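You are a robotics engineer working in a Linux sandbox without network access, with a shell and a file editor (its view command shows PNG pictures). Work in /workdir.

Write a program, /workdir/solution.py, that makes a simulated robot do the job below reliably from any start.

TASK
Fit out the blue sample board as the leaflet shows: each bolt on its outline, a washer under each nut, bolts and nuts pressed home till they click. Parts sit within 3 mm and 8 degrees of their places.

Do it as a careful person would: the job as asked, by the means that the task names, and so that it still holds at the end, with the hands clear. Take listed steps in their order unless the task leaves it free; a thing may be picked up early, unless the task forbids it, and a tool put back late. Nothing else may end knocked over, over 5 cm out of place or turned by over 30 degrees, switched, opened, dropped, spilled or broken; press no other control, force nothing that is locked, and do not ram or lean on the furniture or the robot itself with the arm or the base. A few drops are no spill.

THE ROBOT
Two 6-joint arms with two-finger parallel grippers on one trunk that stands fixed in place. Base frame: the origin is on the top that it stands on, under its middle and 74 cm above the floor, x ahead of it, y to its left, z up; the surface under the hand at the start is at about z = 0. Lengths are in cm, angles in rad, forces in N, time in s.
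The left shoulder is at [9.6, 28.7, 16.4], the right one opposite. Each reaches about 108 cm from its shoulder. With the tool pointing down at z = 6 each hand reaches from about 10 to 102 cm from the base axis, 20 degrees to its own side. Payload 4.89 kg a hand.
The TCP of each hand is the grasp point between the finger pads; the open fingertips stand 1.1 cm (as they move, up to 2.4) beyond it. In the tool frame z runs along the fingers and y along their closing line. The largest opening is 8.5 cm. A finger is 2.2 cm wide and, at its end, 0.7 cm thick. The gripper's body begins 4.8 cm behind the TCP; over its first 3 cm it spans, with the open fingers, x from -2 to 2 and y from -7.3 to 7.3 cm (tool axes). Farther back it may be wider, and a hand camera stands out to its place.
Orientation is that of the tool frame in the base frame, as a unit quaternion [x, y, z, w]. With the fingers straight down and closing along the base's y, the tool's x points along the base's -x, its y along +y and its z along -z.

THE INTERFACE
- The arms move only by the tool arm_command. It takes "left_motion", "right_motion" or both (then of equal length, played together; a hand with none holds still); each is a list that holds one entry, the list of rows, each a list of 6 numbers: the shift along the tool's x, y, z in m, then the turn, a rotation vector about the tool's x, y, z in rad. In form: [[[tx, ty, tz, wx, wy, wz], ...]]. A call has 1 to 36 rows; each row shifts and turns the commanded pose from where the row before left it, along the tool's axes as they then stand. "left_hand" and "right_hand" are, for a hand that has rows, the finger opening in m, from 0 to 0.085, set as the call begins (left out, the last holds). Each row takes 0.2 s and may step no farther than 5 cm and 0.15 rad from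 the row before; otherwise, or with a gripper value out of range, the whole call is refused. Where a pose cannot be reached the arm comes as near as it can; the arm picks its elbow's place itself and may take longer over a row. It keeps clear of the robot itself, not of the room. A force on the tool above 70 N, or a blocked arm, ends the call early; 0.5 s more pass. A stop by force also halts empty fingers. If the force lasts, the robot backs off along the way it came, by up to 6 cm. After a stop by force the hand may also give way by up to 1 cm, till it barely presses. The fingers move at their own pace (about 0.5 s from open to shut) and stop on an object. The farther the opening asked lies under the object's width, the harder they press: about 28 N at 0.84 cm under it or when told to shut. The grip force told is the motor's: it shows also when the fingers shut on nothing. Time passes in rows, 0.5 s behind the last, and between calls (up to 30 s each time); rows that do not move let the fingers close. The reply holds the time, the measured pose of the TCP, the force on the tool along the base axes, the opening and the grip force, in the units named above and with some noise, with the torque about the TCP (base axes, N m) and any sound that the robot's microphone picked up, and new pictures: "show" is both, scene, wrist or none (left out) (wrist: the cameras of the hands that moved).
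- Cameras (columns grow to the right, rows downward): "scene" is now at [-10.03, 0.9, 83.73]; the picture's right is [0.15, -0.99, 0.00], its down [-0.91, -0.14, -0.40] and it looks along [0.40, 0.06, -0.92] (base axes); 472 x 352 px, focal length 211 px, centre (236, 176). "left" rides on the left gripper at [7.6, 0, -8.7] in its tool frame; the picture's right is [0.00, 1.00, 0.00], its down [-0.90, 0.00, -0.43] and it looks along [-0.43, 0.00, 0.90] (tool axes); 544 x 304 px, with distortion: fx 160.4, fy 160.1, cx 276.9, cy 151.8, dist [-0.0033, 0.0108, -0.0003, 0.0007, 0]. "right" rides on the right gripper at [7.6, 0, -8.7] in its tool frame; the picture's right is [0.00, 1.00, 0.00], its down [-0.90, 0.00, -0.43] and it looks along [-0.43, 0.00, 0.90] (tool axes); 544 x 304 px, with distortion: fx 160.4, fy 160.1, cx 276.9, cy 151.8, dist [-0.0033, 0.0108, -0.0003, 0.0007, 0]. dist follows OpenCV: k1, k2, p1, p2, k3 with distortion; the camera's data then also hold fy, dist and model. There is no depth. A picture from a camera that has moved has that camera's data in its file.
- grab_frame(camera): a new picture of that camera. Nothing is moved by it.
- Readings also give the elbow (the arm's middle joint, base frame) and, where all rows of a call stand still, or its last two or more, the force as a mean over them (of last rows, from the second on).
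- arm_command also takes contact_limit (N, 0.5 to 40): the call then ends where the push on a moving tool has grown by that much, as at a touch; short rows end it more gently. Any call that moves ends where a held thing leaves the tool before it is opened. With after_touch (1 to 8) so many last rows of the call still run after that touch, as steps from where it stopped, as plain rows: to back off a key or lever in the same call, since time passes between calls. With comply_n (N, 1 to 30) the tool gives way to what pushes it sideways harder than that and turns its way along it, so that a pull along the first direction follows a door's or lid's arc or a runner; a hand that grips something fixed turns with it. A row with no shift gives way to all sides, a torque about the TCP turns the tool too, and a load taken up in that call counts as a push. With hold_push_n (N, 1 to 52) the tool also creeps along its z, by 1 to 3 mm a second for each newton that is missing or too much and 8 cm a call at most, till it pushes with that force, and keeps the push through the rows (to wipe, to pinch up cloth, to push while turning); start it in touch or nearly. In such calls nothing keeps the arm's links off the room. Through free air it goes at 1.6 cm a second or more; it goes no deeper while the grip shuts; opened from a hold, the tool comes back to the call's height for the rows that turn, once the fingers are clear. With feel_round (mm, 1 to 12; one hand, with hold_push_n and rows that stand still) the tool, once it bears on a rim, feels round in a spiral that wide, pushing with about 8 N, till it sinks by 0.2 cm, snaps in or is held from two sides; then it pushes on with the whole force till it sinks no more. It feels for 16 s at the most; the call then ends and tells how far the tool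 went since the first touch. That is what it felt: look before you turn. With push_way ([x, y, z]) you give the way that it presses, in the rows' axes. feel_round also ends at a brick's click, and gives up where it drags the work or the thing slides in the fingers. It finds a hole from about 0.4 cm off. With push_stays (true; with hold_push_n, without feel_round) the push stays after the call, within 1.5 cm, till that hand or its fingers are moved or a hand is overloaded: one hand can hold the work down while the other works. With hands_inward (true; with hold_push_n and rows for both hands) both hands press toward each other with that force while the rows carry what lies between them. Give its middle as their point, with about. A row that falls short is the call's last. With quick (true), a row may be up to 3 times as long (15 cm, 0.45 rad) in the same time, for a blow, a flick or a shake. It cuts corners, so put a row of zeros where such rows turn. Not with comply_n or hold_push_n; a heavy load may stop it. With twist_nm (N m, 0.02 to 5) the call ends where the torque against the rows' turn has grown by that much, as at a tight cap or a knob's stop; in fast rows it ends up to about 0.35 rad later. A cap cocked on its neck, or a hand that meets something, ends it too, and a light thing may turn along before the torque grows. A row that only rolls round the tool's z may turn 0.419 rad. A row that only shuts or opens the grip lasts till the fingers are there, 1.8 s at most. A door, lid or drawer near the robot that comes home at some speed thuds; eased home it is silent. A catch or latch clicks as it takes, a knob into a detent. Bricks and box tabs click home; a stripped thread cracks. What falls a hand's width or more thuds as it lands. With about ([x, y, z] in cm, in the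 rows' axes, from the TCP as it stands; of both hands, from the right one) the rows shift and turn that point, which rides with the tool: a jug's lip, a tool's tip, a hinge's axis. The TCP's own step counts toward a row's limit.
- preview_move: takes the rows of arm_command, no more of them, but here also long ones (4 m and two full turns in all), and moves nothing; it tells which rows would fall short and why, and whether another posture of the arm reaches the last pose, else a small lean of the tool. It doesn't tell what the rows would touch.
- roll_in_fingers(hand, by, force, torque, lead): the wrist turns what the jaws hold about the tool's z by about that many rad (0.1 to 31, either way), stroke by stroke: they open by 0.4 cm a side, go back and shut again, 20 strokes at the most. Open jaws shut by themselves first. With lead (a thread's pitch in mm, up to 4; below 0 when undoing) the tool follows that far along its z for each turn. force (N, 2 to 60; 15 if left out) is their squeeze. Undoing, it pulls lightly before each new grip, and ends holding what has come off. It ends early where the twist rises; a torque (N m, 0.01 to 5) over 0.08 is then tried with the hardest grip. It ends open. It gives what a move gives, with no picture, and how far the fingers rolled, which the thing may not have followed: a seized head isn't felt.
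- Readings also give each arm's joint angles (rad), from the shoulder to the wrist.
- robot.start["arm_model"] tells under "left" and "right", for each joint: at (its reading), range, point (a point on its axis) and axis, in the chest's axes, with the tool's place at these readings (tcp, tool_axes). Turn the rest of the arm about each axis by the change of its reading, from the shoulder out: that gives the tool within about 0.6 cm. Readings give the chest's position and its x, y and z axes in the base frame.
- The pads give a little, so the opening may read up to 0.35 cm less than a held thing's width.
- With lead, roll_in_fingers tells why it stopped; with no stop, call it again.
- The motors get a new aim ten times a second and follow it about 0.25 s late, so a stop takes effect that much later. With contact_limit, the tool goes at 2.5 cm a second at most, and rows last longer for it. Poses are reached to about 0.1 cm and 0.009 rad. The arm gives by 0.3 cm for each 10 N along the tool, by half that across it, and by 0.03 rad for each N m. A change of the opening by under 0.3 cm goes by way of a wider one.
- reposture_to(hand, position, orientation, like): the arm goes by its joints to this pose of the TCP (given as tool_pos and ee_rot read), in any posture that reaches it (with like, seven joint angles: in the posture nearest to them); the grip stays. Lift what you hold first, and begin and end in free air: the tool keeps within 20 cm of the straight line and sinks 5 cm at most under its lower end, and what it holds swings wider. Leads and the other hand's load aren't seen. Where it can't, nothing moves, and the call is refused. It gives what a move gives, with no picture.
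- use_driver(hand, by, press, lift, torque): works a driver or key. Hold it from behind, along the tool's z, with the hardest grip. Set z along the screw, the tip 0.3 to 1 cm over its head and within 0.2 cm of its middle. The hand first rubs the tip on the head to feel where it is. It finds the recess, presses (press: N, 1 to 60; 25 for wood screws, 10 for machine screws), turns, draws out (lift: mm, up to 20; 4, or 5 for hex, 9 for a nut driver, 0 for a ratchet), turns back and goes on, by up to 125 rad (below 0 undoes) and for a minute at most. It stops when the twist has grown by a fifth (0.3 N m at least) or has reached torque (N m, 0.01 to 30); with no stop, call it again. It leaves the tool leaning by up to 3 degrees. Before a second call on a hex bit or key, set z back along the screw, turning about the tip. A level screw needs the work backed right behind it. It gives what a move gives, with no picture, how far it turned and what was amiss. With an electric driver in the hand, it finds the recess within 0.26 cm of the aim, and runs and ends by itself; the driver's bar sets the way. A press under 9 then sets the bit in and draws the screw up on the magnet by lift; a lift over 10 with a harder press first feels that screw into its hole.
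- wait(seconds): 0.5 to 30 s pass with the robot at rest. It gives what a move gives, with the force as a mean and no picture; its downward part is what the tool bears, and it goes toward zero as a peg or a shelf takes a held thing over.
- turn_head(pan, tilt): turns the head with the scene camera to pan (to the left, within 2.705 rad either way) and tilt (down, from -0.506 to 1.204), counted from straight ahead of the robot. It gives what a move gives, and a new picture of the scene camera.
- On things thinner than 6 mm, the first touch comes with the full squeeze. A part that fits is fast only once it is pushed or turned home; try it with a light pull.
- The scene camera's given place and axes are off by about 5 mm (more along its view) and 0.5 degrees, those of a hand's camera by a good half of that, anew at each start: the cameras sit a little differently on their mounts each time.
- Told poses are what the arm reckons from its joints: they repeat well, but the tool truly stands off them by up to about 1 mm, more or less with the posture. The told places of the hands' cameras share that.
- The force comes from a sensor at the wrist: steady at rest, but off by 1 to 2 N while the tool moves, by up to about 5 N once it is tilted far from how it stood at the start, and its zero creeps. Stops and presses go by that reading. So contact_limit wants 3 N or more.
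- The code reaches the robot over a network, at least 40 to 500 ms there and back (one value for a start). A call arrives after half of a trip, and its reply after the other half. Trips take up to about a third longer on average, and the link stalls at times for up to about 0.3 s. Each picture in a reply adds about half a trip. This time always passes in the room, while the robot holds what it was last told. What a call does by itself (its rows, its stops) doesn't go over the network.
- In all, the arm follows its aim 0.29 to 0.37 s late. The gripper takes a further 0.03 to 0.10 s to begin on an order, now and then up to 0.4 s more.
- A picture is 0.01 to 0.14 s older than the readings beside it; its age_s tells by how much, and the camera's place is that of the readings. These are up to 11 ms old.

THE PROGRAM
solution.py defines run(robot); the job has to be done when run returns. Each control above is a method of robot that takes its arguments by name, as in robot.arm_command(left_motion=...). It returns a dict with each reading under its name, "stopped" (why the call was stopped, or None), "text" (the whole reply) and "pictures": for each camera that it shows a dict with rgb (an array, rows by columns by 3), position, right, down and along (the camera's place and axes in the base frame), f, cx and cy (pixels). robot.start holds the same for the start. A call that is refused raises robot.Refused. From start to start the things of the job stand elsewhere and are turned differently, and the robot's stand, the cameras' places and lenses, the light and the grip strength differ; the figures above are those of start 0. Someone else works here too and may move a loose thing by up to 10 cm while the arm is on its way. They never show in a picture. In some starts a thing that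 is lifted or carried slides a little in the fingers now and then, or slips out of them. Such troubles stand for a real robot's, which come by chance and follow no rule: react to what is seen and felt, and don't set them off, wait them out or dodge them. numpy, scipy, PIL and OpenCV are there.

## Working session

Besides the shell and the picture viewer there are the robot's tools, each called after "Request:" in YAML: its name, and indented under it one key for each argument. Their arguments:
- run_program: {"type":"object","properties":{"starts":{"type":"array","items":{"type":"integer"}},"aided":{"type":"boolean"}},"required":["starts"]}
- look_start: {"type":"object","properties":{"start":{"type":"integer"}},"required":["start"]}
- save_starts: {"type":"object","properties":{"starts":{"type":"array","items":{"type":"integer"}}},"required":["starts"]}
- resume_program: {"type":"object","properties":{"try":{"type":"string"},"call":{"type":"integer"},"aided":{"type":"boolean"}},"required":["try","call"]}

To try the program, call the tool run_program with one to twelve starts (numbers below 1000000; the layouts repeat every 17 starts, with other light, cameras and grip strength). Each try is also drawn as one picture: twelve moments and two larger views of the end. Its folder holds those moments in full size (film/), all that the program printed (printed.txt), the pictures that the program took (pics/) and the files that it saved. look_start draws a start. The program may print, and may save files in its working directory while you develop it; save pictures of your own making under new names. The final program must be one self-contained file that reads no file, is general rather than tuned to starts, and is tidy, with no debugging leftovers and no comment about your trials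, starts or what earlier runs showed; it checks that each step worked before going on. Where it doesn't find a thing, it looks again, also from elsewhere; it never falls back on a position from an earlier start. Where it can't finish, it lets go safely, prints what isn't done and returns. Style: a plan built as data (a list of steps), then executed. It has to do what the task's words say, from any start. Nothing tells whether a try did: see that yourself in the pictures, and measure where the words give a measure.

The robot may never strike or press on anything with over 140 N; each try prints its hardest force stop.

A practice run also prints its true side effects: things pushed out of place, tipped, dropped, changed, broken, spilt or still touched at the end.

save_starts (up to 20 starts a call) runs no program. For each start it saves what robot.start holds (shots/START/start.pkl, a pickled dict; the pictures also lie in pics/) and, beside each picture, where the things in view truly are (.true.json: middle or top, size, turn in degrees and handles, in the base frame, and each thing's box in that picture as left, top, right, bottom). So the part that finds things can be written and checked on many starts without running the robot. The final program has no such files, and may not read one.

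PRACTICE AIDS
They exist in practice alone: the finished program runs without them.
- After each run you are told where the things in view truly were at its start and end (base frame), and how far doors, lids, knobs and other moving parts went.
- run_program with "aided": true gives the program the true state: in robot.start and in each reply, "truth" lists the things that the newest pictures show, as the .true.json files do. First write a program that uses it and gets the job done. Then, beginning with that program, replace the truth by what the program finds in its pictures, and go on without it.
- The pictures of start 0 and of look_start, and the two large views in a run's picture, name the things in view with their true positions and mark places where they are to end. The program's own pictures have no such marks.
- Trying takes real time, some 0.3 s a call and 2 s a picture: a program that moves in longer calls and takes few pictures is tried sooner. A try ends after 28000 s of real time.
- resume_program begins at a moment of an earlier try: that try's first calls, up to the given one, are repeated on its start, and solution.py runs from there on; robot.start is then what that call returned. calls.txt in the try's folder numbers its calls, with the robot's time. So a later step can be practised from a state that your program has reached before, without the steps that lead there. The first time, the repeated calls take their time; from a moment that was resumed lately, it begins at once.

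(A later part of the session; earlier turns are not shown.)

View /workdir/v/z0.png

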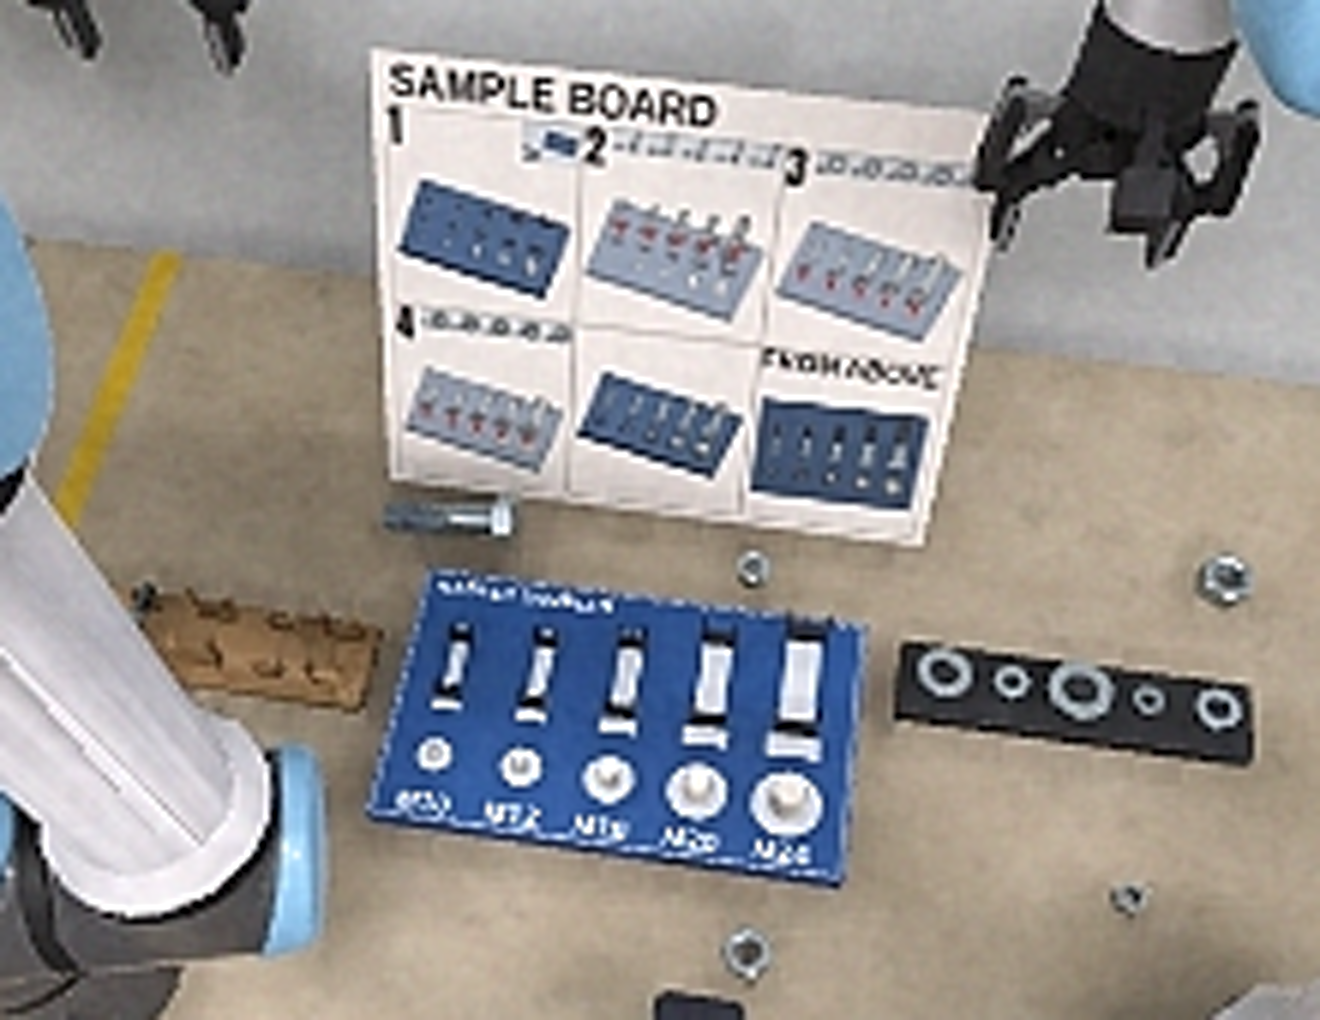

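View /workdir/v/m0.png

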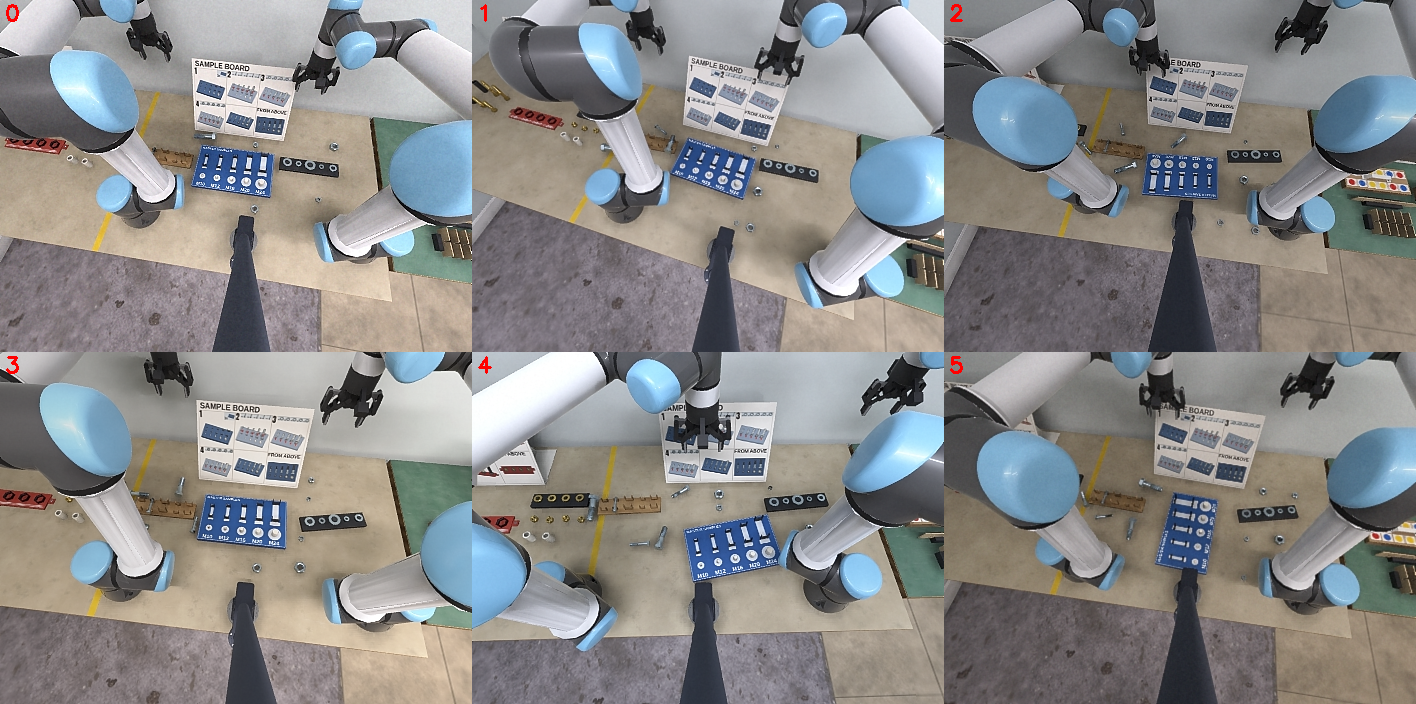

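View /workdir/v/m1.png

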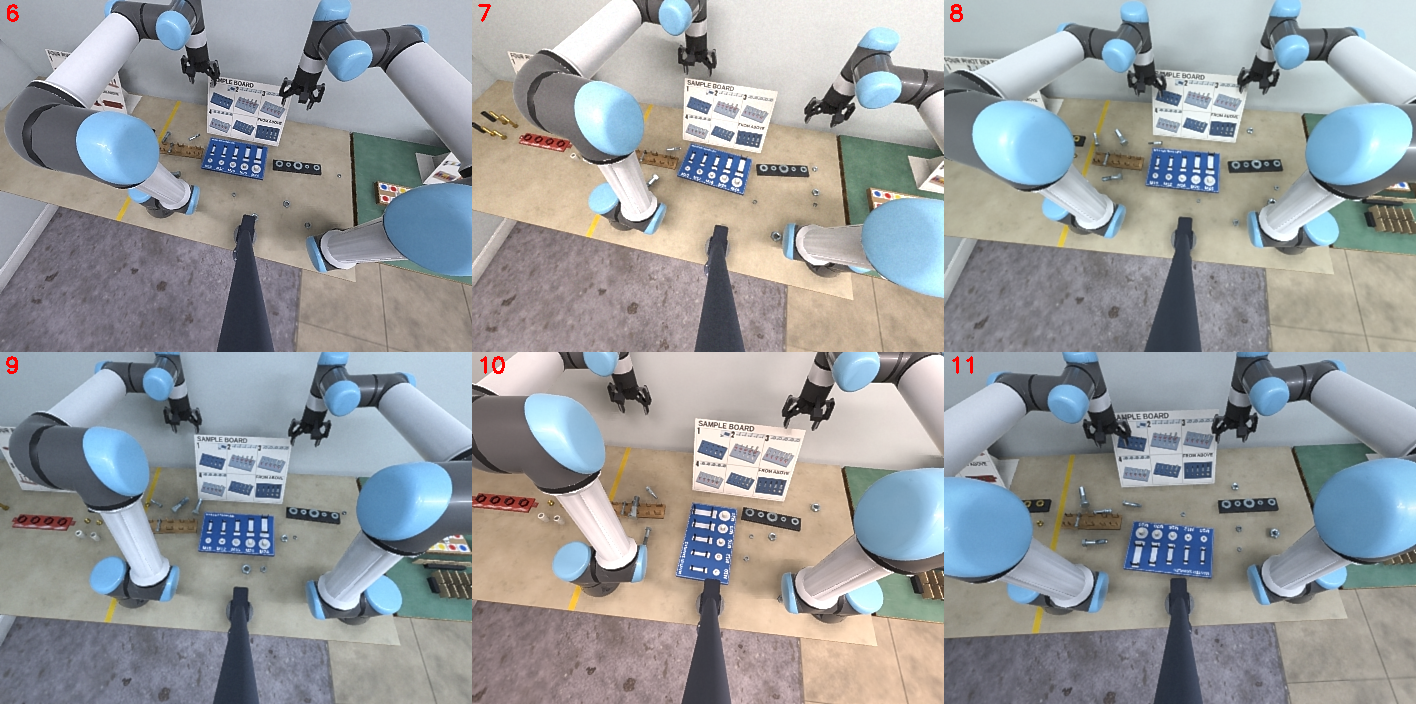

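View /workdir/v/m2.png

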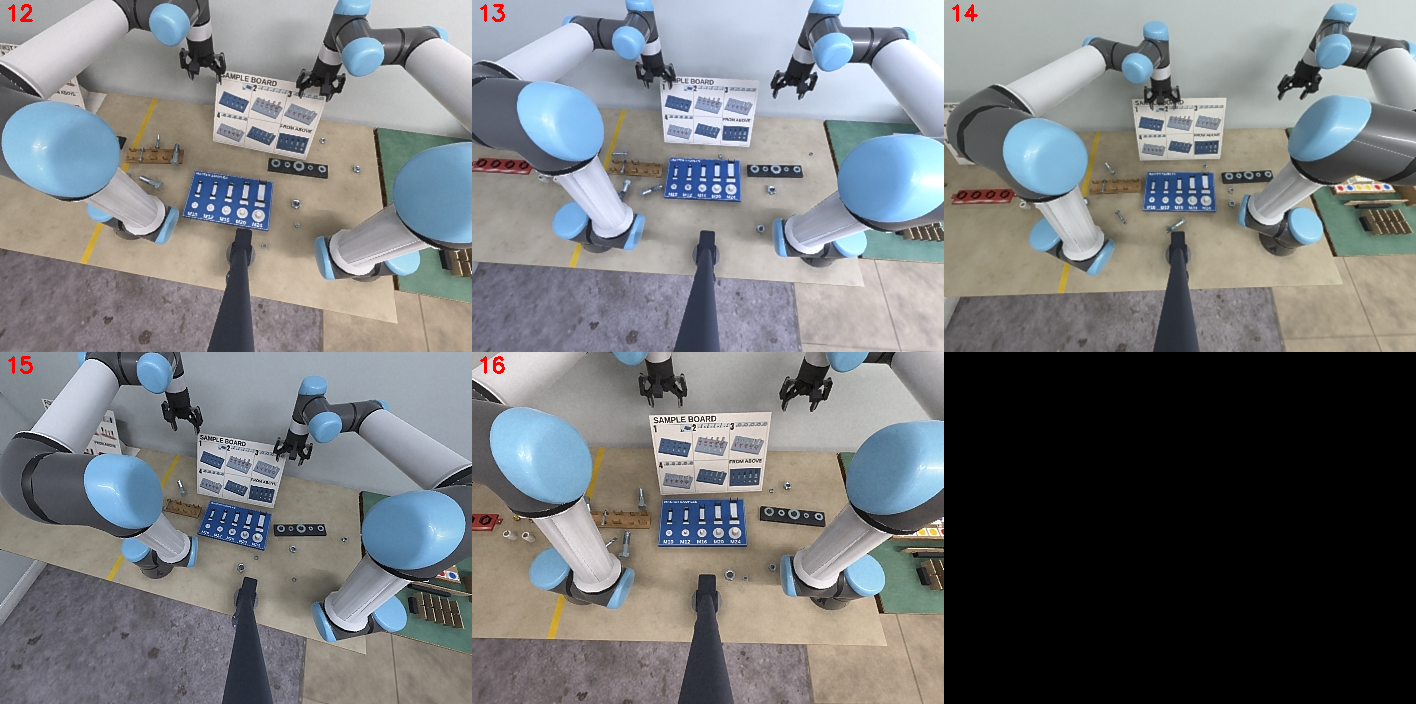

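```bash
cd /workdir && tail -n +119 v/truth.txt | grep -v washer\ \\[ | cut -c1-110
```

```text
   blue sample board [36.9, 8.1, 2.7] [33.0, 20.0, 5.3] -95.0 0 [0.0, 5.4] 
   leaflet [60.5, 7.9, 13.3] [42.0, 19.3, 26.5] -90.0 0 [0.0, 26.5] 
   size sixteen bolt [40.5, 54.2, 1.0] [2.4, 8.0, 2.8] -113.0 30 [-1.0, 3.1] 
   size sixteen nut [47.0, -40.4, 0.7] [2.4, 2.8, 1.3] -179.0 0 [0.0, 1.3] 
   size ten bolt [35.5, 45.1, 2.3] [1.7, 6.6, 2.0] -90.0 9 [1.2, 3.4] 
   size ten nut [27.9, -40.0, 0.4] [1.7, 2.0, 0.8] -174.0 0 [0.0, 0.8] 
   size twelve bolt [43.5, 31.9, 0.8] [1.9, 7.2, 2.2] -160.0 30 [-0.9, 2.4] 
   size twenty nut [34.0, -40.3, 0.8] [3.0, 3.5, 1.6] 9.0 0 [0.0, 1.6] 
   size twenty-four bolt [21.4, 37.0, 1.7] [3.6, 10.5, 4.2] 63.0 6 [-0.9, 4.3] 
   size twenty-four nut [10.0, -23.1, 1.0] [3.6, 4.2, 1.9] 76.0 0 [0.0, 1.9] 
   washer board [42.6, -24.6, 1.6] [25.2, 6.0, 3.2] -80.0 0 [0.0, 3.2] 
--- 8
   blue sample board [31.9, 2.5, 2.7] [33.0, 20.0, 5.3] -91.0 0 [0.0, 5.4] 
   bolt rest [33.8, 34.7, 2.2] [24.4, 6.8, 4.5] -92.0 0 [0.0, 4.5] 
   leaflet [59.9, -1.2, 13.3] [42.0, 19.3, 26.5] -92.0 0 [0.0, 26.5] 
   size sixteen bolt [45.1, 48.6, 1.0] [2.4, 8.0, 2.8] -62.0 30 [-1.0, 3.1] 
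   size ten bolt [34.0, 39.9, 2.3] [1.7, 6.6, 2.0] -92.0 9 [1.2, 3.4] 
   size twelve bolt [45.6, 18.1, 0.8] [1.9, 7.2, 2.2] 7.0 30 [-0.9, 2.4] 
   size twenty bolt [24.5, 35.2, 1.3] [3.0, 9.2, 3.5] 14.0 30 [-1.3, 3.8] 
   size twenty nut [57.6, -29.6, 0.8] [3.0, 3.5, 1.6] -134.0 0 [0.0, 1.6] 
   size twenty-four bolt [47.2, 36.0, 1.7] [3.6, 10.5, 4.2] -52.0 6 [-0.9, 4.3] 
   size twenty-four nut [19.0, -36.9, 1.0] [3.6, 4.2, 1.9] -106.0 0 [0.0, 1.9] 
   washer board [36.8, -30.8, 1.6] [25.2, 6.0, 3.2] -83.0 0 [0.0, 3.2] 
--- 9
   blue sample board [33.5, 3.0, 2.7] [33.0, 20.0, 5.3] -90.0 0 [0.0, 5.4] 
   leaflet [61.4, 3.0, 13.3] [42.0, 19.3, 26.5] -90.0 0 [0.0, 26.5] 
   pivot nut [46.7, 48.8, 0.7] [2.4, 2.8, 1.3] -65.0 0 [0.0, 1.3] 
   size ten bolt [34.7, 39.6, 2.3] [1.7, 6.6, 2.0] -85.0 9 [1.2, 3.4] 
   size twelve bolt [47.8, 44.6, 0.8] [1.9, 7.2, 2.2] -32.0 30 [-0.9, 2.4] 
   size twelve nut [48.3, -47.8, 0.5] [1.9, 2.2, 1.0] 3.0 0 [0.0, 1.0] 
   size twenty bolt [46.7, 23.4, 1.3] [3.0, 9.2, 3.5] -96.0 30 [-1.3, 3.8] 
   size twenty nut [32.4, -18.2, 0.8] [3.0, 3.5, 1.6] -63.0 0 [0.0, 1.6] 
   size twenty-four bolt [47.1, 32.2, 1.7] [3.6, 10.5, 4.2] -121.0 6 [-0.9, 4.3] 
   size twenty-four nut [17.0, -1.8, 1.0] [3.6, 4.2, 1.9] 113.0 0 [0.0, 1.9] 
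   washer board [45.7, -32.3, 1.6] [25.2, 6.0, 3.2] -94.0 0 [0.0, 3.2] 
--- 10
   blue sample board [24.9, 3.1, 2.7] [33.0, 20.0, 5.3] -3.0 0 [0.0, 5.4] 
   bolt rest [36.0, 35.9, 2.2] [24.4, 6.8, 4.5] -86.0 0 [0.0, 4.5] 
   leaflet [58.4, -8.1, 13.3] [42.0, 19.3, 26.5] -92.0 0 [0.0, 26.5] 
   size sixteen bolt [23.9, 28.8, 1.0] [2.4, 8.0, 2.8] 87.0 30 [-1.0, 3.1] 
   size ten bolt [35.6, 41.2, 2.3] [1.7, 6.6, 2.0] -86.0 9 [1.2, 3.4] 
   size twelve bolt [45.6, 31.2, 0.8] [1.9, 7.2, 2.2] 137.0 30 [-0.9, 2.4] 
   size twenty nut [29.7, -22.9, 0.8] [3.0, 3.5, 1.6] 133.0 0 [0.0, 1.6] 
   size twenty-four bolt [36.0, 36.0, 3.4] [3.6, 10.5, 4.2] -86.0 3 [1.3, 5.6] 
   size twenty-four nut [45.9, -42.4, 1.0] [3.6, 4.2, 1.9] 140.0 0 [0.0, 1.9] 
   washer board [38.1, -22.6, 1.6] [25.2, 6.0, 3.2] -97.0 0 [0.0, 3.2] 
   washer board [43.5, 65.5, 1.6] [22.2, 6.0, 3.1] -90.0 0 [0.0, 3.1] 
--- 11
   blue sample board [21.2, 2.7, 2.7] [33.0, 20.0, 5.3] 81.0 0 [0.0, 5.4] 
   leaflet [61.4, 3.0, 13.3] [42.0, 19.3, 26.5] -90.0 0 [0.0, 26.5] 
   size sixteen bolt [42.1, 18.5, 1.0] [2.4, 8.0, 2.8] 166.0 30 [-1.0, 3.1] 
   size ten bolt [35.1, 40.3, 2.3] [1.7, 6.6, 2.0] -94.0 9 [1.2, 3.4] 
   size twelve bolt [39.5, 30.9, 0.9] [1.9, 7.2, 2.2] -173.0 11 [-0.7, 2.4] 
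   size twelve nut [36.5, -3.0, 0.5] [1.9, 2.2, 1.0] -66.0 0 [0.0, 1.0] 
   size twenty bolt [25.2, 32.5, 1.3] [3.0, 9.2, 3.5] -174.0 30 [-1.3, 3.8] 
   size twenty nut [49.2, -26.9, 0.8] [3.0, 3.5, 1.6] 114.0 0 [0.0, 1.6] 
   size twenty-four bolt [46.7, 40.0, 1.7] [3.6, 10.5, 4.2] -71.0 6 [-0.9, 4.3] 
   size twenty-four nut [25.6, -39.3, 1.0] [3.6, 4.2, 1.9] -85.0 0 [0.0, 1.9] 
   washer board [39.3, -31.0, 1.6] [25.2, 6.0, 3.2] -90.0 0 [0.0, 3.2] 
--- 12
   blue sample board [20.1, 7.7, 2.7] [33.0, 20.0, 5.3] -90.0 0 [0.0, 5.4] 
   bolt rest [34.4, 43.4, 2.2] [24.4, 6.8, 4.5] -81.0 0 [0.0, 4.5] 
   leaflet [54.7, -1.4, 13.3] [42.0, 19.3, 26.5] -94.0 0 [0.0, 26.5] 
   size sixteen nut [55.1, -29.0, 0.7] [2.4, 2.8, 1.3] 26.0 0 [0.0, 1.3] 
   size ten bolt [33.6, 48.6, 2.3] [1.7, 6.6, 2.0] -81.0 9 [1.2, 3.4] 
   size twelve bolt [42.1, 44.6, 0.8] [1.9, 7.2, 2.2] -73.0 30 [-0.9, 2.4] 
   size twenty bolt [35.9, 33.8, 3.1] [3.0, 9.2, 3.5] -81.0 4 [1.3, 4.9] 
   size twenty nut [42.6, -43.4, 0.8] [3.0, 3.5, 1.6] -146.0 0 [0.0, 1.6] 
   size twenty-four bolt [21.9, 40.7, 1.7] [3.6, 10.5, 4.2] -16.0 6 [-0.9, 4.3] 
   size twenty-four nut [22.6, -18.4, 1.0] [3.6, 4.2, 1.9] -142.0 0 [0.0, 1.9] 
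   washer board [38.9, -18.5, 1.6] [25.2, 6.0, 3.2] -89.0 0 [0.0, 3.2] 
--- 13
   blue sample board [32.4, 3.2, 2.7] [33.0, 20.0, 5.3] -89.0 0 [0.0, 5.4] 
   leaflet [61.4, 3.0, 13.3] [42.0, 19.3, 26.5] -90.0 0 [0.0, 26.5] 
   size ten bolt [35.7, 40.0, 2.3] [1.7, 6.6, 2.0] -91.0 9 [1.2, 3.4] 
   size ten nut [49.5, -47.9, 0.4] [1.7, 2.0, 0.8] -173.0 0 [0.0, 0.8] 
   size twelve bolt [43.4, 44.4, 0.8] [1.9, 7.2, 2.2] -168.0 30 [-0.9, 2.4] 
   size twelve nut [45.6, -3.9, 0.5] [1.9, 2.2, 1.0] 28.0 0 [0.0, 1.0] 
   size twenty bolt [25.3, 25.7, 1.3] [3.0, 9.2, 3.5] -152.0 30 [-1.3, 3.8] 
   size twenty nut [11.5, -21.1, 0.8] [3.0, 3.5, 1.6] -138.0 0 [0.0, 1.6] 
   size twenty-four bolt [23.6, 37.2, 1.7] [3.6, 10.5, 4.2] 80.0 6 [-0.9, 4.3] 
   size twenty-four nut [28.8, -26.9, 1.0] [3.6, 4.2, 1.9] -41.0 0 [0.0, 1.9] 
   washer board [38.6, -29.2, 1.6] [25.2, 6.0, 3.2] -87.0 0 [0.0, 3.2] 
--- 14
   blue sample board [28.3, -1.3, 2.7] [33.0, 20.0, 5.3] -92.0 0 [0.0, 5.4] 
   bolt rest [31.8, 29.6, 2.2] [24.4, 6.8, 4.5] -89.0 0 [0.0, 4.5] 
   leaflet [56.4, -2.0, 13.3] [42.0, 19.3, 26.5] -90.0 0 [0.0, 26.5] 
   size sixteen bolt [41.9, 33.9, 1.0] [2.4, 8.0, 2.8] -49.0 30 [-1.0, 3.1] 
   size ten bolt [31.6, 34.8, 2.3] [1.7, 6.6, 2.0] -89.0 9 [1.2, 3.4] 
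   size twelve bolt [16.4, 25.1, 0.8] [1.9, 7.2, 2.2] 127.0 30 [-0.9, 2.4] 
   size twelve nut [42.3, -14.5, 0.5] [1.9, 2.2, 1.0] -158.0 0 [0.0, 1.0] 
   size twenty bolt [11.9, 0.9, 1.3] [3.0, 9.2, 3.5] 28.0 30 [-1.3, 3.8] 
   size twenty nut [21.5, -25.0, 0.8] [3.0, 3.5, 1.6] 170.0 0 [0.0, 1.6] 
   size twenty-four bolt [22.0, 45.4, 1.7] [3.6, 10.5, 4.2] 26.0 6 [-0.9, 4.3] 
   washer board [35.2, -35.0, 1.6] [25.2, 6.0, 3.2] -88.0 0 [0.0, 3.2] 
--- 15
   blue sample board [33.5, 13.0, 2.7] [33.0, 20.0, 5.3] -90.0 0 [0.0, 5.4] 
   bolt rest [35.5, 44.8, 2.2] [24.4, 6.8, 4.5] -90.0 0 [0.0, 4.5] 
   leaflet [57.2, 17.5, 13.3] [42.0, 19.3, 26.5] -89.0 0 [0.0, 26.5] 
   size sixteen bolt [34.3, 62.8, 1.0] [2.4, 8.0, 2.8] 108.0 150 [-1.0, 3.1] 
   size sixteen nut [39.1, -39.8, 0.7] [2.4, 2.8, 1.3] 173.0 0 [0.0, 1.3] 
   size ten bolt [35.5, 50.0, 2.3] [1.7, 6.6, 2.0] -90.0 11 [1.2, 3.5] 
   size twenty nut [27.6, -16.3, 0.8] [3.0, 3.5, 1.6] 178.0 0 [0.0, 1.6] 
   size twenty-four bolt [47.6, 47.2, 1.7] [3.6, 10.5, 4.2] -51.0 6 [-0.9, 4.3] 
   size twenty-four nut [12.9, 4.9, 1.0] [3.6, 4.2, 1.9] -87.0 0 [0.0, 1.9] 
   washer board [38.4, -18.4, 1.6] [25.2, 6.0, 3.2] -75.0 0 [0.0, 3.2] 
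--- 16
   blue sample board [30.1, 2.1, 2.7] [33.0, 20.0, 5.3] -89.0 0 [0.0, 5.4] 
   leaflet [53.6, -0.5, 13.3] [42.0, 19.3, 26.5] -86.0 0 [0.0, 26.5] 
   size sixteen bolt [36.2, 47.9, 1.7] [2.4, 8.0, 2.8] 115.0 9 [-0.1, 3.6] 
   size sixteen nut [12.7, -23.3, 0.7] [2.4, 2.8, 1.3] 64.0 0 [0.0, 1.3] 
   size ten bolt [30.5, 40.1, 2.3] [1.7, 6.6, 2.0] -90.0 9 [1.2, 3.4] 
   size twelve bolt [20.5, 36.9, 0.8] [1.9, 7.2, 2.2] -131.0 30 [-0.9, 2.4] 
   size twelve nut [45.7, -26.2, 0.5] [1.9, 2.2, 1.0] 59.0 0 [0.0, 1.0] 
   size twenty bolt [40.2, 27.3, 1.3] [3.0, 9.2, 3.5] -76.0 30 [-1.3, 3.8] 
   size twenty nut [47.9, -33.0, 0.8] [3.0, 3.5, 1.6] -175.0 0 [0.0, 1.6] 
   size twenty-four bolt [19.8, 30.1, 1.7] [3.6, 10.5, 4.2] -85.0 6 [-0.9, 4.3] 
   size twenty-four nut [9.6, -8.0, 1.0] [3.6, 4.2, 1.9] 52.0 0 [0.0, 1.9] 
   washer board [33.6, -33.2, 1.6] [25.2, 6.0, 3.2] -95.0 0 [0.0, 3.2] 
```

Request:
look_start:
  start: 2

```text
time: 0.0
left_tool_pos: [52.53, 19.74, 26.56]
left_ee_rot: [0.0, 1.0, 0.0, 0.0]
left_force: [0.0, 0.0, 0.0]
left_wrist_torque: [0.0, 0.0, 0.0]
left_opening: 8.53
left_grasp_force: 0.0
left_joint angles: [0.183, 0.035, 0.0, 1.745, 1.78, 1.571, 0.183]
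left_elbow: [7.29, 41.0, 58.9]
right_tool_pos: [61.66, -30.58, 34.52]
right_ee_rot: [0.001, 1.0, 0.0, 0.0]
right_force: [0.0, 0.0, 0.0]
right_wrist_torque: [0.0, 0.0, 0.0]
right_opening: 8.53
right_grasp_force: 0.1
right_joint angles: [-0.035, 0.141, 0.0, 1.422, 1.566, 1.571, -0.035]
right_elbow: [12.01, -41.5, 58.49]
chest position: [0.0, -0.02, 16.41]
chest axes: [[1.0, -0.0002, 0.0], [0.0002, 1.0, 0.0], [0.0, 0.0, 1.0]]
head pan, tilt: [0.133, 1.21]
pictures: runs/002_start2/pics/000_scene.png, runs/002_start2/pics/000_right.png, runs/002_start2/pics/000_left.png
```

View /workdir/runs/002_start2/pics/000_scene.png

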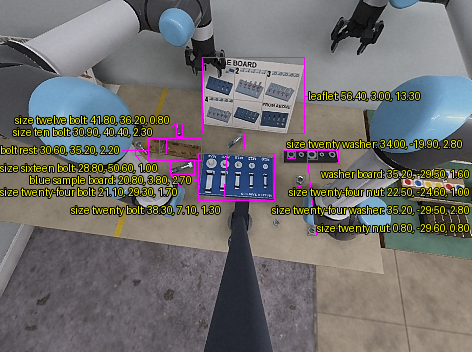

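```bash
cd /workdir && ls -R runs | head -30; python3 -c "
import pickle, numpy as np
for s in range(17):
    d=pickle.load(open(f'shots/{s}/start.pkl','rb'))
    from scipy.spatial.transform import Rotation as R
    out=[]
    for h in ('left','right'):
        p=d['pictures'][h]; Rm=R.from_quat(d[h+'_ee_rot']).as_matrix()
        out.append((np.round(Rm.T@(p['position']-d[h+'_tool_pos']),2), np.round(Rm.T@p['along'],3), p['f'],p['cx'],p['cy']))
    print(s,out, d['arm_model']['left']['point'][0], d['arm_model']['right']['point'][0])
"; pip list 2>/dev/null; which gcc g++
```

```text
runs:
002_start2

runs/002_start2:
pics

runs/002_start2/pics:
000_left.json
000_left.png
000_right.json
000_right.png
000_scene.json
000_scene.png
0 [(array([ 7.71, -0.06, -8.7 ]), array([-0.431, -0.001,  0.902]), 160.4, 276.9, 151.8), (array([ 7.65, -0.02, -8.63]), array([-0.432, -0.001,  0.902]), 160.4, 276.9, 151.8)] [6.0, 42.0, 0.0] [6.0, -42.0, 0.0]
1 [(array([ 7.56,  0.05, -8.7 ]), array([-0.428, -0.001,  0.904]), 160.4, 276.9, 151.8), (array([ 7.61,  0.04, -8.71]), array([-0.428, -0.   ,  0.904]), 160.4, 276.9, 151.8)] [6.0, 42.0, 0.0] [6.0, -42.0, 0.0]
2 [(array([ 7.67,  0.02, -8.67]), array([-0.431,  0.002,  0.902]), 160.4, 276.9, 151.8), (array([ 7.67, -0.03, -8.65]), array([-0.431,  0.003,  0.902]), 160.4, 276.9, 151.8)] [6.0, 42.0, 0.0] [6.0, -42.0, 0.0]
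3 [(array([ 7.56, -0.01, -8.71]), array([-0.431,  0.001,  0.903]), 160.4, 276.9, 151.8), (array([ 7.6 ,  0.03, -8.64]), array([-0.43 ,  0.001,  0.903]), 160.4, 276.9, 151.8)] [6.0, 42.0, 0.0] [6.0, -42.0, 0.0]
4 [(array([ 7.54, -0.03, -8.73]), array([-0.43 ,  0.001,  0.903]), 160.4, 276.9, 151.8), (array([ 7.61,  0.  , -8.69]), array([-0.43 ,  0.   ,  0.903]), 160.4, 276.9, 151.8)] [6.0, 42.0, 0.0] [6.0, -42.0, 0.0]
5 [(array([ 7.6 ,  0.05, -8.71]), array([-0.429,  0.   ,  0.904]), 160.4, 276.9, 151.8), (array([ 7.65,  0.04, -8.67]), array([-0.428,  0.001,  0.904]), 160.4, 276.9, 151.8)] [6.0, 42.0, 0.0] [6.0, -42.0, 0.0]
6 [(array([ 7.71, -0.01, -8.69]), array([-0.431, -0.   ,  0.902]), 160.4, 276.9, 151.8), (array([ 7.63, -0.03, -8.65]), array([-0.43 ,  0.001,  0.903]), 160.4, 276.9, 151.8)] [6.0, 42.0, 0.0] [6.0, -42.0, 0.0]
7 [(array([ 7.69, -0.02, -8.7 ]), array([-0.43 , -0.   ,  0.903]), 160.4, 276.9, 151.8), (array([ 7.64,  0.  , -8.67]), array([-0.431, -0.001,  0.902]), 160.4, 276.9, 151.8)] [6.0, 42.0, 0.0] [6.0, -42.0, 0.0]
8 [(array([ 7.69, -0.09, -8.73]), array([-0.43 , -0.   ,  0.903]), 160.4, 276.9, 151.8), (array([ 7.64, -0.02, -8.64]), array([-0.431, -0.001,  0.902]), 160.4, 276.9, 151.8)] [6.0, 42.0, 0.0] [6.0, -42.0, 0.0]
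9 [(array([ 7.62, -0.08, -8.7 ]), array([-0.43 , -0.   ,  0.903]), 160.4, 276.9, 151.8), (array([ 7.59,  0.01, -8.65]), array([-0.431, -0.001,  0.902]), 160.4, 276.9, 151.8)] [6.0, 42.0, 0.0] [6.0, -42.0, 0.0]
10 [(array([ 7.57,  0.01, -8.71]), array([-0.432, -0.   ,  0.902]), 160.4, 276.9, 151.8), (array([ 7.62,  0.03, -8.69]), array([-0.431,  0.   ,  0.902]), 160.4, 276.9, 151.8)] [6.0, 42.0, 0.0] [6.0, -42.0, 0.0]
11 [(array([ 7.7 , -0.03, -8.71]), array([-0.43 ,  0.002,  0.903]), 160.4, 276.9, 151.8), (array([ 7.64,  0.01, -8.66]), array([-0.43 ,  0.   ,  0.903]), 160.4, 276.9, 151.8)] [6.0, 42.0, 0.0] [6.0, -42.0, 0.0]
12 [(array([ 7.68, -0.05, -8.71]), array([-0.431,  0.   ,  0.902]), 160.4, 276.9, 151.8), (array([ 7.6 ,  0.  , -8.65]), array([-0.432,  0.   ,  0.902]), 160.4, 276.9, 151.8)] [6.0, 42.0, 0.0] [6.0, -42.0, 0.0]
13 [(array([ 7.7 ,  0.05, -8.69]), array([-0.43 , -0.001,  0.903]), 160.4, 276.9, 151.8), (array([ 7.61,  0.  , -8.64]), array([-0.431, -0.001,  0.903]), 160.4, 276.9, 151.8)] [6.0, 42.0, 0.0] [6.0, -42.0, 0.0]
14 [(array([ 7.71, -0.02, -8.71]), array([-0.431, -0.   ,  0.902]), 160.4, 276.9, 151.8), (array([ 7.66, -0.04, -8.66]), array([-0.43 ,  0.   ,  0.903]), 160.4, 276.9, 151.8)] [6.0, 42.0, 0.0] [6.0, -42.0, 0.0]
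15 [(array([ 7.72, -0.06, -8.67]), array([-0.431,  0.   ,  0.902]), 160.4, 276.9, 151.8), (array([ 7.63,  0.01, -8.66]), array([-0.431, -0.001,  0.903]), 160.4, 276.9, 151.8)] [6.0, 42.0, 0.0] [6.0, -42.0, 0.0]
16 [(array([ 7.55, -0.03, -8.7 ]), array([-0.43 ,  0.001,  0.903]), 160.4, 276.9, 151.8), (array([ 7.62,  0.04, -8.63]), array([-0.43 , -0.001,  0.903]), 160.4, 276.9, 151.8)] [6.0, 42.0, 0.0] [6.0, -42.0, 0.0]which: no gcc in (/usr/local/sbin:/usr/local/bin:/usr/sbin:/usr/bin:/sbin:/bin)
which: no g++ in (/usr/local/sbin:/usr/local/bin:/usr/sbin:/usr/bin:/sbin:/bin)
```

```bash
cd /workdir && mkdir -p dev && cat > dev/base.py <<'EOF'
import numpy as np, pickle, cv2, time
from scipy.spatial.transform import Rotation as Rot

def down(yaw=0.0, pitch=0.0):
    """tool down, turned by yaw about z; pitch leans about the tool's y"""
    return Rot.from_euler('z', yaw).as_matrix() @ np.diag([-1.0, 1, -1]) @ Rot.from_euler('y', pitch).as_matrix()

LOG=[]
class Arm:
    def __init__(s, robot, side):
        s.r=robot; s.side=side; s.take(robot.start); s.cp=s.p.copy(); s.cR=s.R.copy()
    def take(s, d):
        s.d=d; s.p=np.array(d[s.side+'_tool_pos'],float); s.R=Rot.from_quat(d[s.side+'_ee_rot']).as_matrix()
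    def rows(s,p0,R0,p,R,step=4.0,turn=0.13):
        rv=Rot.from_matrix(R0.T@R).as_rotvec()
        n=max(1,int(np.ceil(np.linalg.norm(p-p0)/step)),int(np.ceil(np.linalg.norm(rv)/turn)))
        out=[];Rk=R0
        for k in range(n):
            out.append(list(Rk.T@(p-p0)/n/100)+list(rv/n)); Rk=Rk@Rot.from_rotvec(rv/n).as_matrix()
        return out
    def go(s,p=None,R=None,hand=None,step=4.0,still=0,show=None,tag='',meas=False,**kw):
        if meas: s.cp=s.p.copy(); s.cR=s.R.copy()
        p=s.cp if p is None else np.array(p,float); R=s.cR if R is None else R
        rows=s.rows(s.cp,s.cR,p,R,step)+[[0.0]*6]*still
        while rows:
            a={s.side+'_motion':[[list(map(float,r)) for r in rows[:36]]]}; rows=rows[36:]
            if hand is not None: a[s.side+'_hand']=hand/100
            if show and not rows: a['show']=show
            d=s.r.arm_command(**a,**kw); s.take(d)
            if d['stopped']: break
        s.cp=p.copy(); s.cR=R.copy()
        h=s.side
        print(tag,h,'t',d['time'],'aim',np.round(p,2),'err',np.round(s.p-p,2),np.round(Rot.from_matrix(s.R@R.T).as_rotvec(),4),'F',d[h+'_force'],'T',d[h+'_wrist_torque'],'open',d[h+'_opening'],d[h+'_grasp_force'],'stop',d['stopped'],
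              [l for l in d['text'].split('\n') if not l.startswith(('left_','right_','chest','head','time'))])
        if d['stopped'] or np.linalg.norm(s.p-p)>0.5: s.cp=s.p.copy(); s.cR=s.R.copy()
        if show: LOG.append((tag,dict(d)))
        return d
def save():
    pickle.dump(LOG,open('log.pkl','wb'))
EOF
cat dev/base.py > solution.py; cat >> solution.py <<'EOF'
def run(robot):
    L=Arm(robot,'left'); R=Arm(robot,'right')
    try:
        R.go([40,-16,33],down()); 
        d=R.go([42,8,26],down(0,-0.6),show='both',tag='leaf')
        print(d.keys()); print(d['text']); print(d['truth'])
        R.go([44,20,21],down(0,-0.6),show='wrist',tag='leaf1')
        R.go([46,8,22],down(0,-0.6),show='wrist',tag='leaf2')
        R.go([46,-4,22],down(0,-0.6),show='wrist',tag='leaf3')
        R.go([44,-4,10],down(0,-0.6),show='wrist',tag='leaf6')
        R.go([44,8,10],down(0,-0.6),show='wrist',tag='leaf5')
        R.go([44,21,10],down(0,-0.6),show='wrist',tag='leaf4')
        R.go([28,8,14],down(0,0.3),show='wrist',tag='board')
        R.go([31,0,8],down(),show='wrist',tag='boardR')
        R.go([31,15,8],down(),show='wrist',tag='boardL')
        R.go([28,5,8],down(1.57),show='wrist',tag='boardside')
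        R.go([28,-8,7],down(1.57,-0.6),show='wrist',tag='boardside2')
        R.go([35,-24,10],down(),show='wrist',tag='washers')
        R.go([33,-24,6.5],down(0,-0.6),show='wrist',tag='washers2')
        R.go([30,-30,22],down(0,0.44),show='both',tag='nuts')
        L.go([35,42,30],down())
        L.go([30,39,20],down(0,0.44),show='wrist',tag='bolts')
        L.go([31,39,9],down(0,0),show='wrist',tag='rest')
        L.go([31,44,7],down(-1.57,-0.5),show='wrist',tag='rest2')
        L.go([31,44,12],down(-1.57,-0.5))
        L.go([30,22,12],down(-1.57,-0.6))
        L.go([30,22,7],down(-1.57,-0.6),show='wrist',tag='bside')
        L.go([30,22,12],down(-1.57,0))
        L.go([32,8,12],down(-3.0,0))
        L.go([32,8,8],down(-3.0,-0.2),show='both',tag='bback')
    finally: save()
EOF
```

```text
(no output)
```

Request:
run_program:
  starts: [0]
  aided: true

```text
start 0: the program ran to its end; ended at 47 s after 26 calls; force stops 0; side effects: none; picture: runs/003_start0/film.png
truly, at the start (base frame, cm): blue sample board middle [28.5, 8.0, 2.7], turned -90.0 degrees; size ten washer middle [35.0, -28.6, 2.7], turned -90.0 degrees; size twelve washer middle [35.0, -19.0, 2.7], turned -90.0 degrees; size sixteen washer middle [35.0, -33.4, 2.8], turned -90.0 degrees; size twenty washer middle [35.0, -14.2, 2.8], turned -90.0 degrees; size twenty-four washer middle [35.0, -23.8, 2.8], turned -90.0 degrees; size sixteen nut middle [42.8, 0.2, 0.7], turned 87.0 degrees; size twenty nut middle [13.0, -2.7, 0.8], turned 167.0 degrees; size twenty-four nut middle [46.9, -35.0, 1.0], turned -149.0 degrees; size twenty-four bolt middle [43.2, 23.7, 1.7], turned 1.0 degrees; leaflet middle [56.7, 8.7, 13.3], turned -90.0 degrees; washer board middle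 [35.0, -23.8, 1.6], turned -90.0 degrees; pivot washer middle [38.5, 62.4, 2.8], turned -90.0 degrees; bolt rest middle [30.3, 39.3, 2.2], turned -91.0 degrees; pivot washer middle [38.5, 67.8, 2.8], turned -90.0 degrees; washer board middle [38.5, 70.5, 1.6], turned -90.0 degrees
truly, at the end (base frame, cm): blue sample board middle [28.5, 8.0, 2.7], turned -90.0 degrees; size ten washer middle [35.0, -28.6, 2.7], turned -90.0 degrees; size twelve washer middle [35.0, -19.0, 2.7], turned -90.0 degrees; size sixteen washer middle [35.0, -33.4, 2.8], turned -90.0 degrees; size twenty washer middle [35.0, -14.2, 2.8], turned -90.0 degrees; size twenty-four washer middle [35.0, -23.8, 2.8], turned -90.0 degrees; size ten nut middle [8.3, -1.6, 0.4], turned 72.0 degrees; size ten bolt middle [30.4, 44.6, 2.3], turned -91.0 degrees; size twelve nut middle [20.7, -27.9, 0.5], turned 40.0 degrees; size twelve bolt middle [19.8, 36.0, 0.8], turned -66.0 degrees; size sixteen nut middle [42.8, 0.2, 0.7], turned 87.0 degrees; size sixteen bolt middle [27.0, 55.5, 1.0], turned -48.0 degrees; size twenty nut middle [13.0, -2.7, 0.8], turned 167.0 degrees; size twenty bolt middle [16.5, 29.8, 1.3], turned 100.0 degrees; size twenty-four nut middle [46.9, -35.0, 1.0], turned -149.0 degrees; size twenty-four bolt middle [43.2, 23.7, 1.7], turned 1.0 degrees
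0.002] F [0.2, 0.2, 0.0] T [-0.01, 0.02, 0.0] open 8.52 0.0 stop None ["left joints allow a turn about the tool's z of: [2.443, -3.491]"]
bolts left t 33.9 aim [30. 39. 20.] err [-0.05  0.02  0.03] [0.0043 0.0015 0.0011] F [1.9, -1.2, 0.9] T [0.17, 0.18, -0.06] open 8.52 0.0 stop None ["left joints allow a turn about the tool's z of: [2.618, -3.316]"]
rest left t 35.4 aim [31. 39.  9.] err [-0.01  0.03  0.05] [-0.004  0.002  0.002] F [0.1, 0.2, -0.2] T [-0.03, 0.0, 0.02] open 8.52 0.0 stop None ["left joints allow a turn about the tool's z of: [2.618, -3.491]"]
rest2 left t 38.8 aim [31. 44.  7.] err [-0.07  0.01 -0.04] [-0.0047 -0.001   0.0009] F [1.0, 0.0, -1.1] T [-0.12, 0.13, -0.08] open 8.52 0.1 stop None ["left joints allow a turn about the tool's z of: [0.349, -5.585]"]
 left t 40.0 aim [31. 44. 12.] err [-0.04 -0.02  0.02] [-0.0016  0.      0.005 ] F [0.5, 0.2, -1.5] T [-0.17, 0.1, -0.06] open 8.52 0.0 stop None ["left joints allow a turn about the tool's z of: [0.349, -5.585]"]
 left t 41.1 aim [30. 22. 12.] err [ 0.69 15.41  0.04] [0.0737 0.0009 0.0019] F [1.1, 0.9, -0.7] T [-0.21, 0.16, -0.09] open 8.52 0.0 stop None ["left hand out of reach, approached as far as the arm can: row 2 (row 2: the arm would meet the robot's body; short by 0.8 cm and 0.0 rad)", "left joints allow a turn about the tool's z of: [0.524, 0.0]"]
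bside left t 42.0 aim [30. 22.  7.] err [ 0.7  15.32  4.96] [ 0.0706 -0.0014  0.0041] F [1.0, 0.5, -1.1] T [-0.18, 0.14, -0.08] open 8.52 0.2 stop None ["left hand out of reach, approached as far as the arm can: row 1 (row 1: the arm would meet the robot's body; short by 3.1 cm and 0.017 rad)", "left joints allow a turn about the tool's z of: [0.524, 0.0]"]
 left t 43.0 aim [30. 22. 12.] err [ 0.69 15.33 -0.04] [-0.5294 -0.0031  0.0035] F [0.8, 0.6, -0.9] T [-0.17, 0.12, -0.07] open 8.52 0.0 stop None ["left hand out of reach, approached as far as the arm can: row 1 (row 1: the arm would meet the robot's body; short by 3.1 cm and 0.105 rad)", "left joints allow a turn about the tool's z of: [0.524, 0.0]"]
 left t 46.2 aim [32.  8. 12.] err [-0.1  -0.13  0.04] [ 0.0017  0.0041 -0.0035] F [-0.1, 0.3, -0.3] T [-0.06, -0.02, 0.0] open 8.52 0.1 stop None ["left joints allow a turn about the tool's z of: [0.524, -5.411]"]
bback left t 47.3 aim [32.  8.  8.] err [-0.09 -0.05  0.05] [-0.0001 -0.0013 -0.0028] F [0.6, -0.3, 0.6] T [0.05, 0.05, 0.01] open 8.52 0.0 stop None ["left joints allow a turn about the tool's z of: [0.524, -5.411]"]
```

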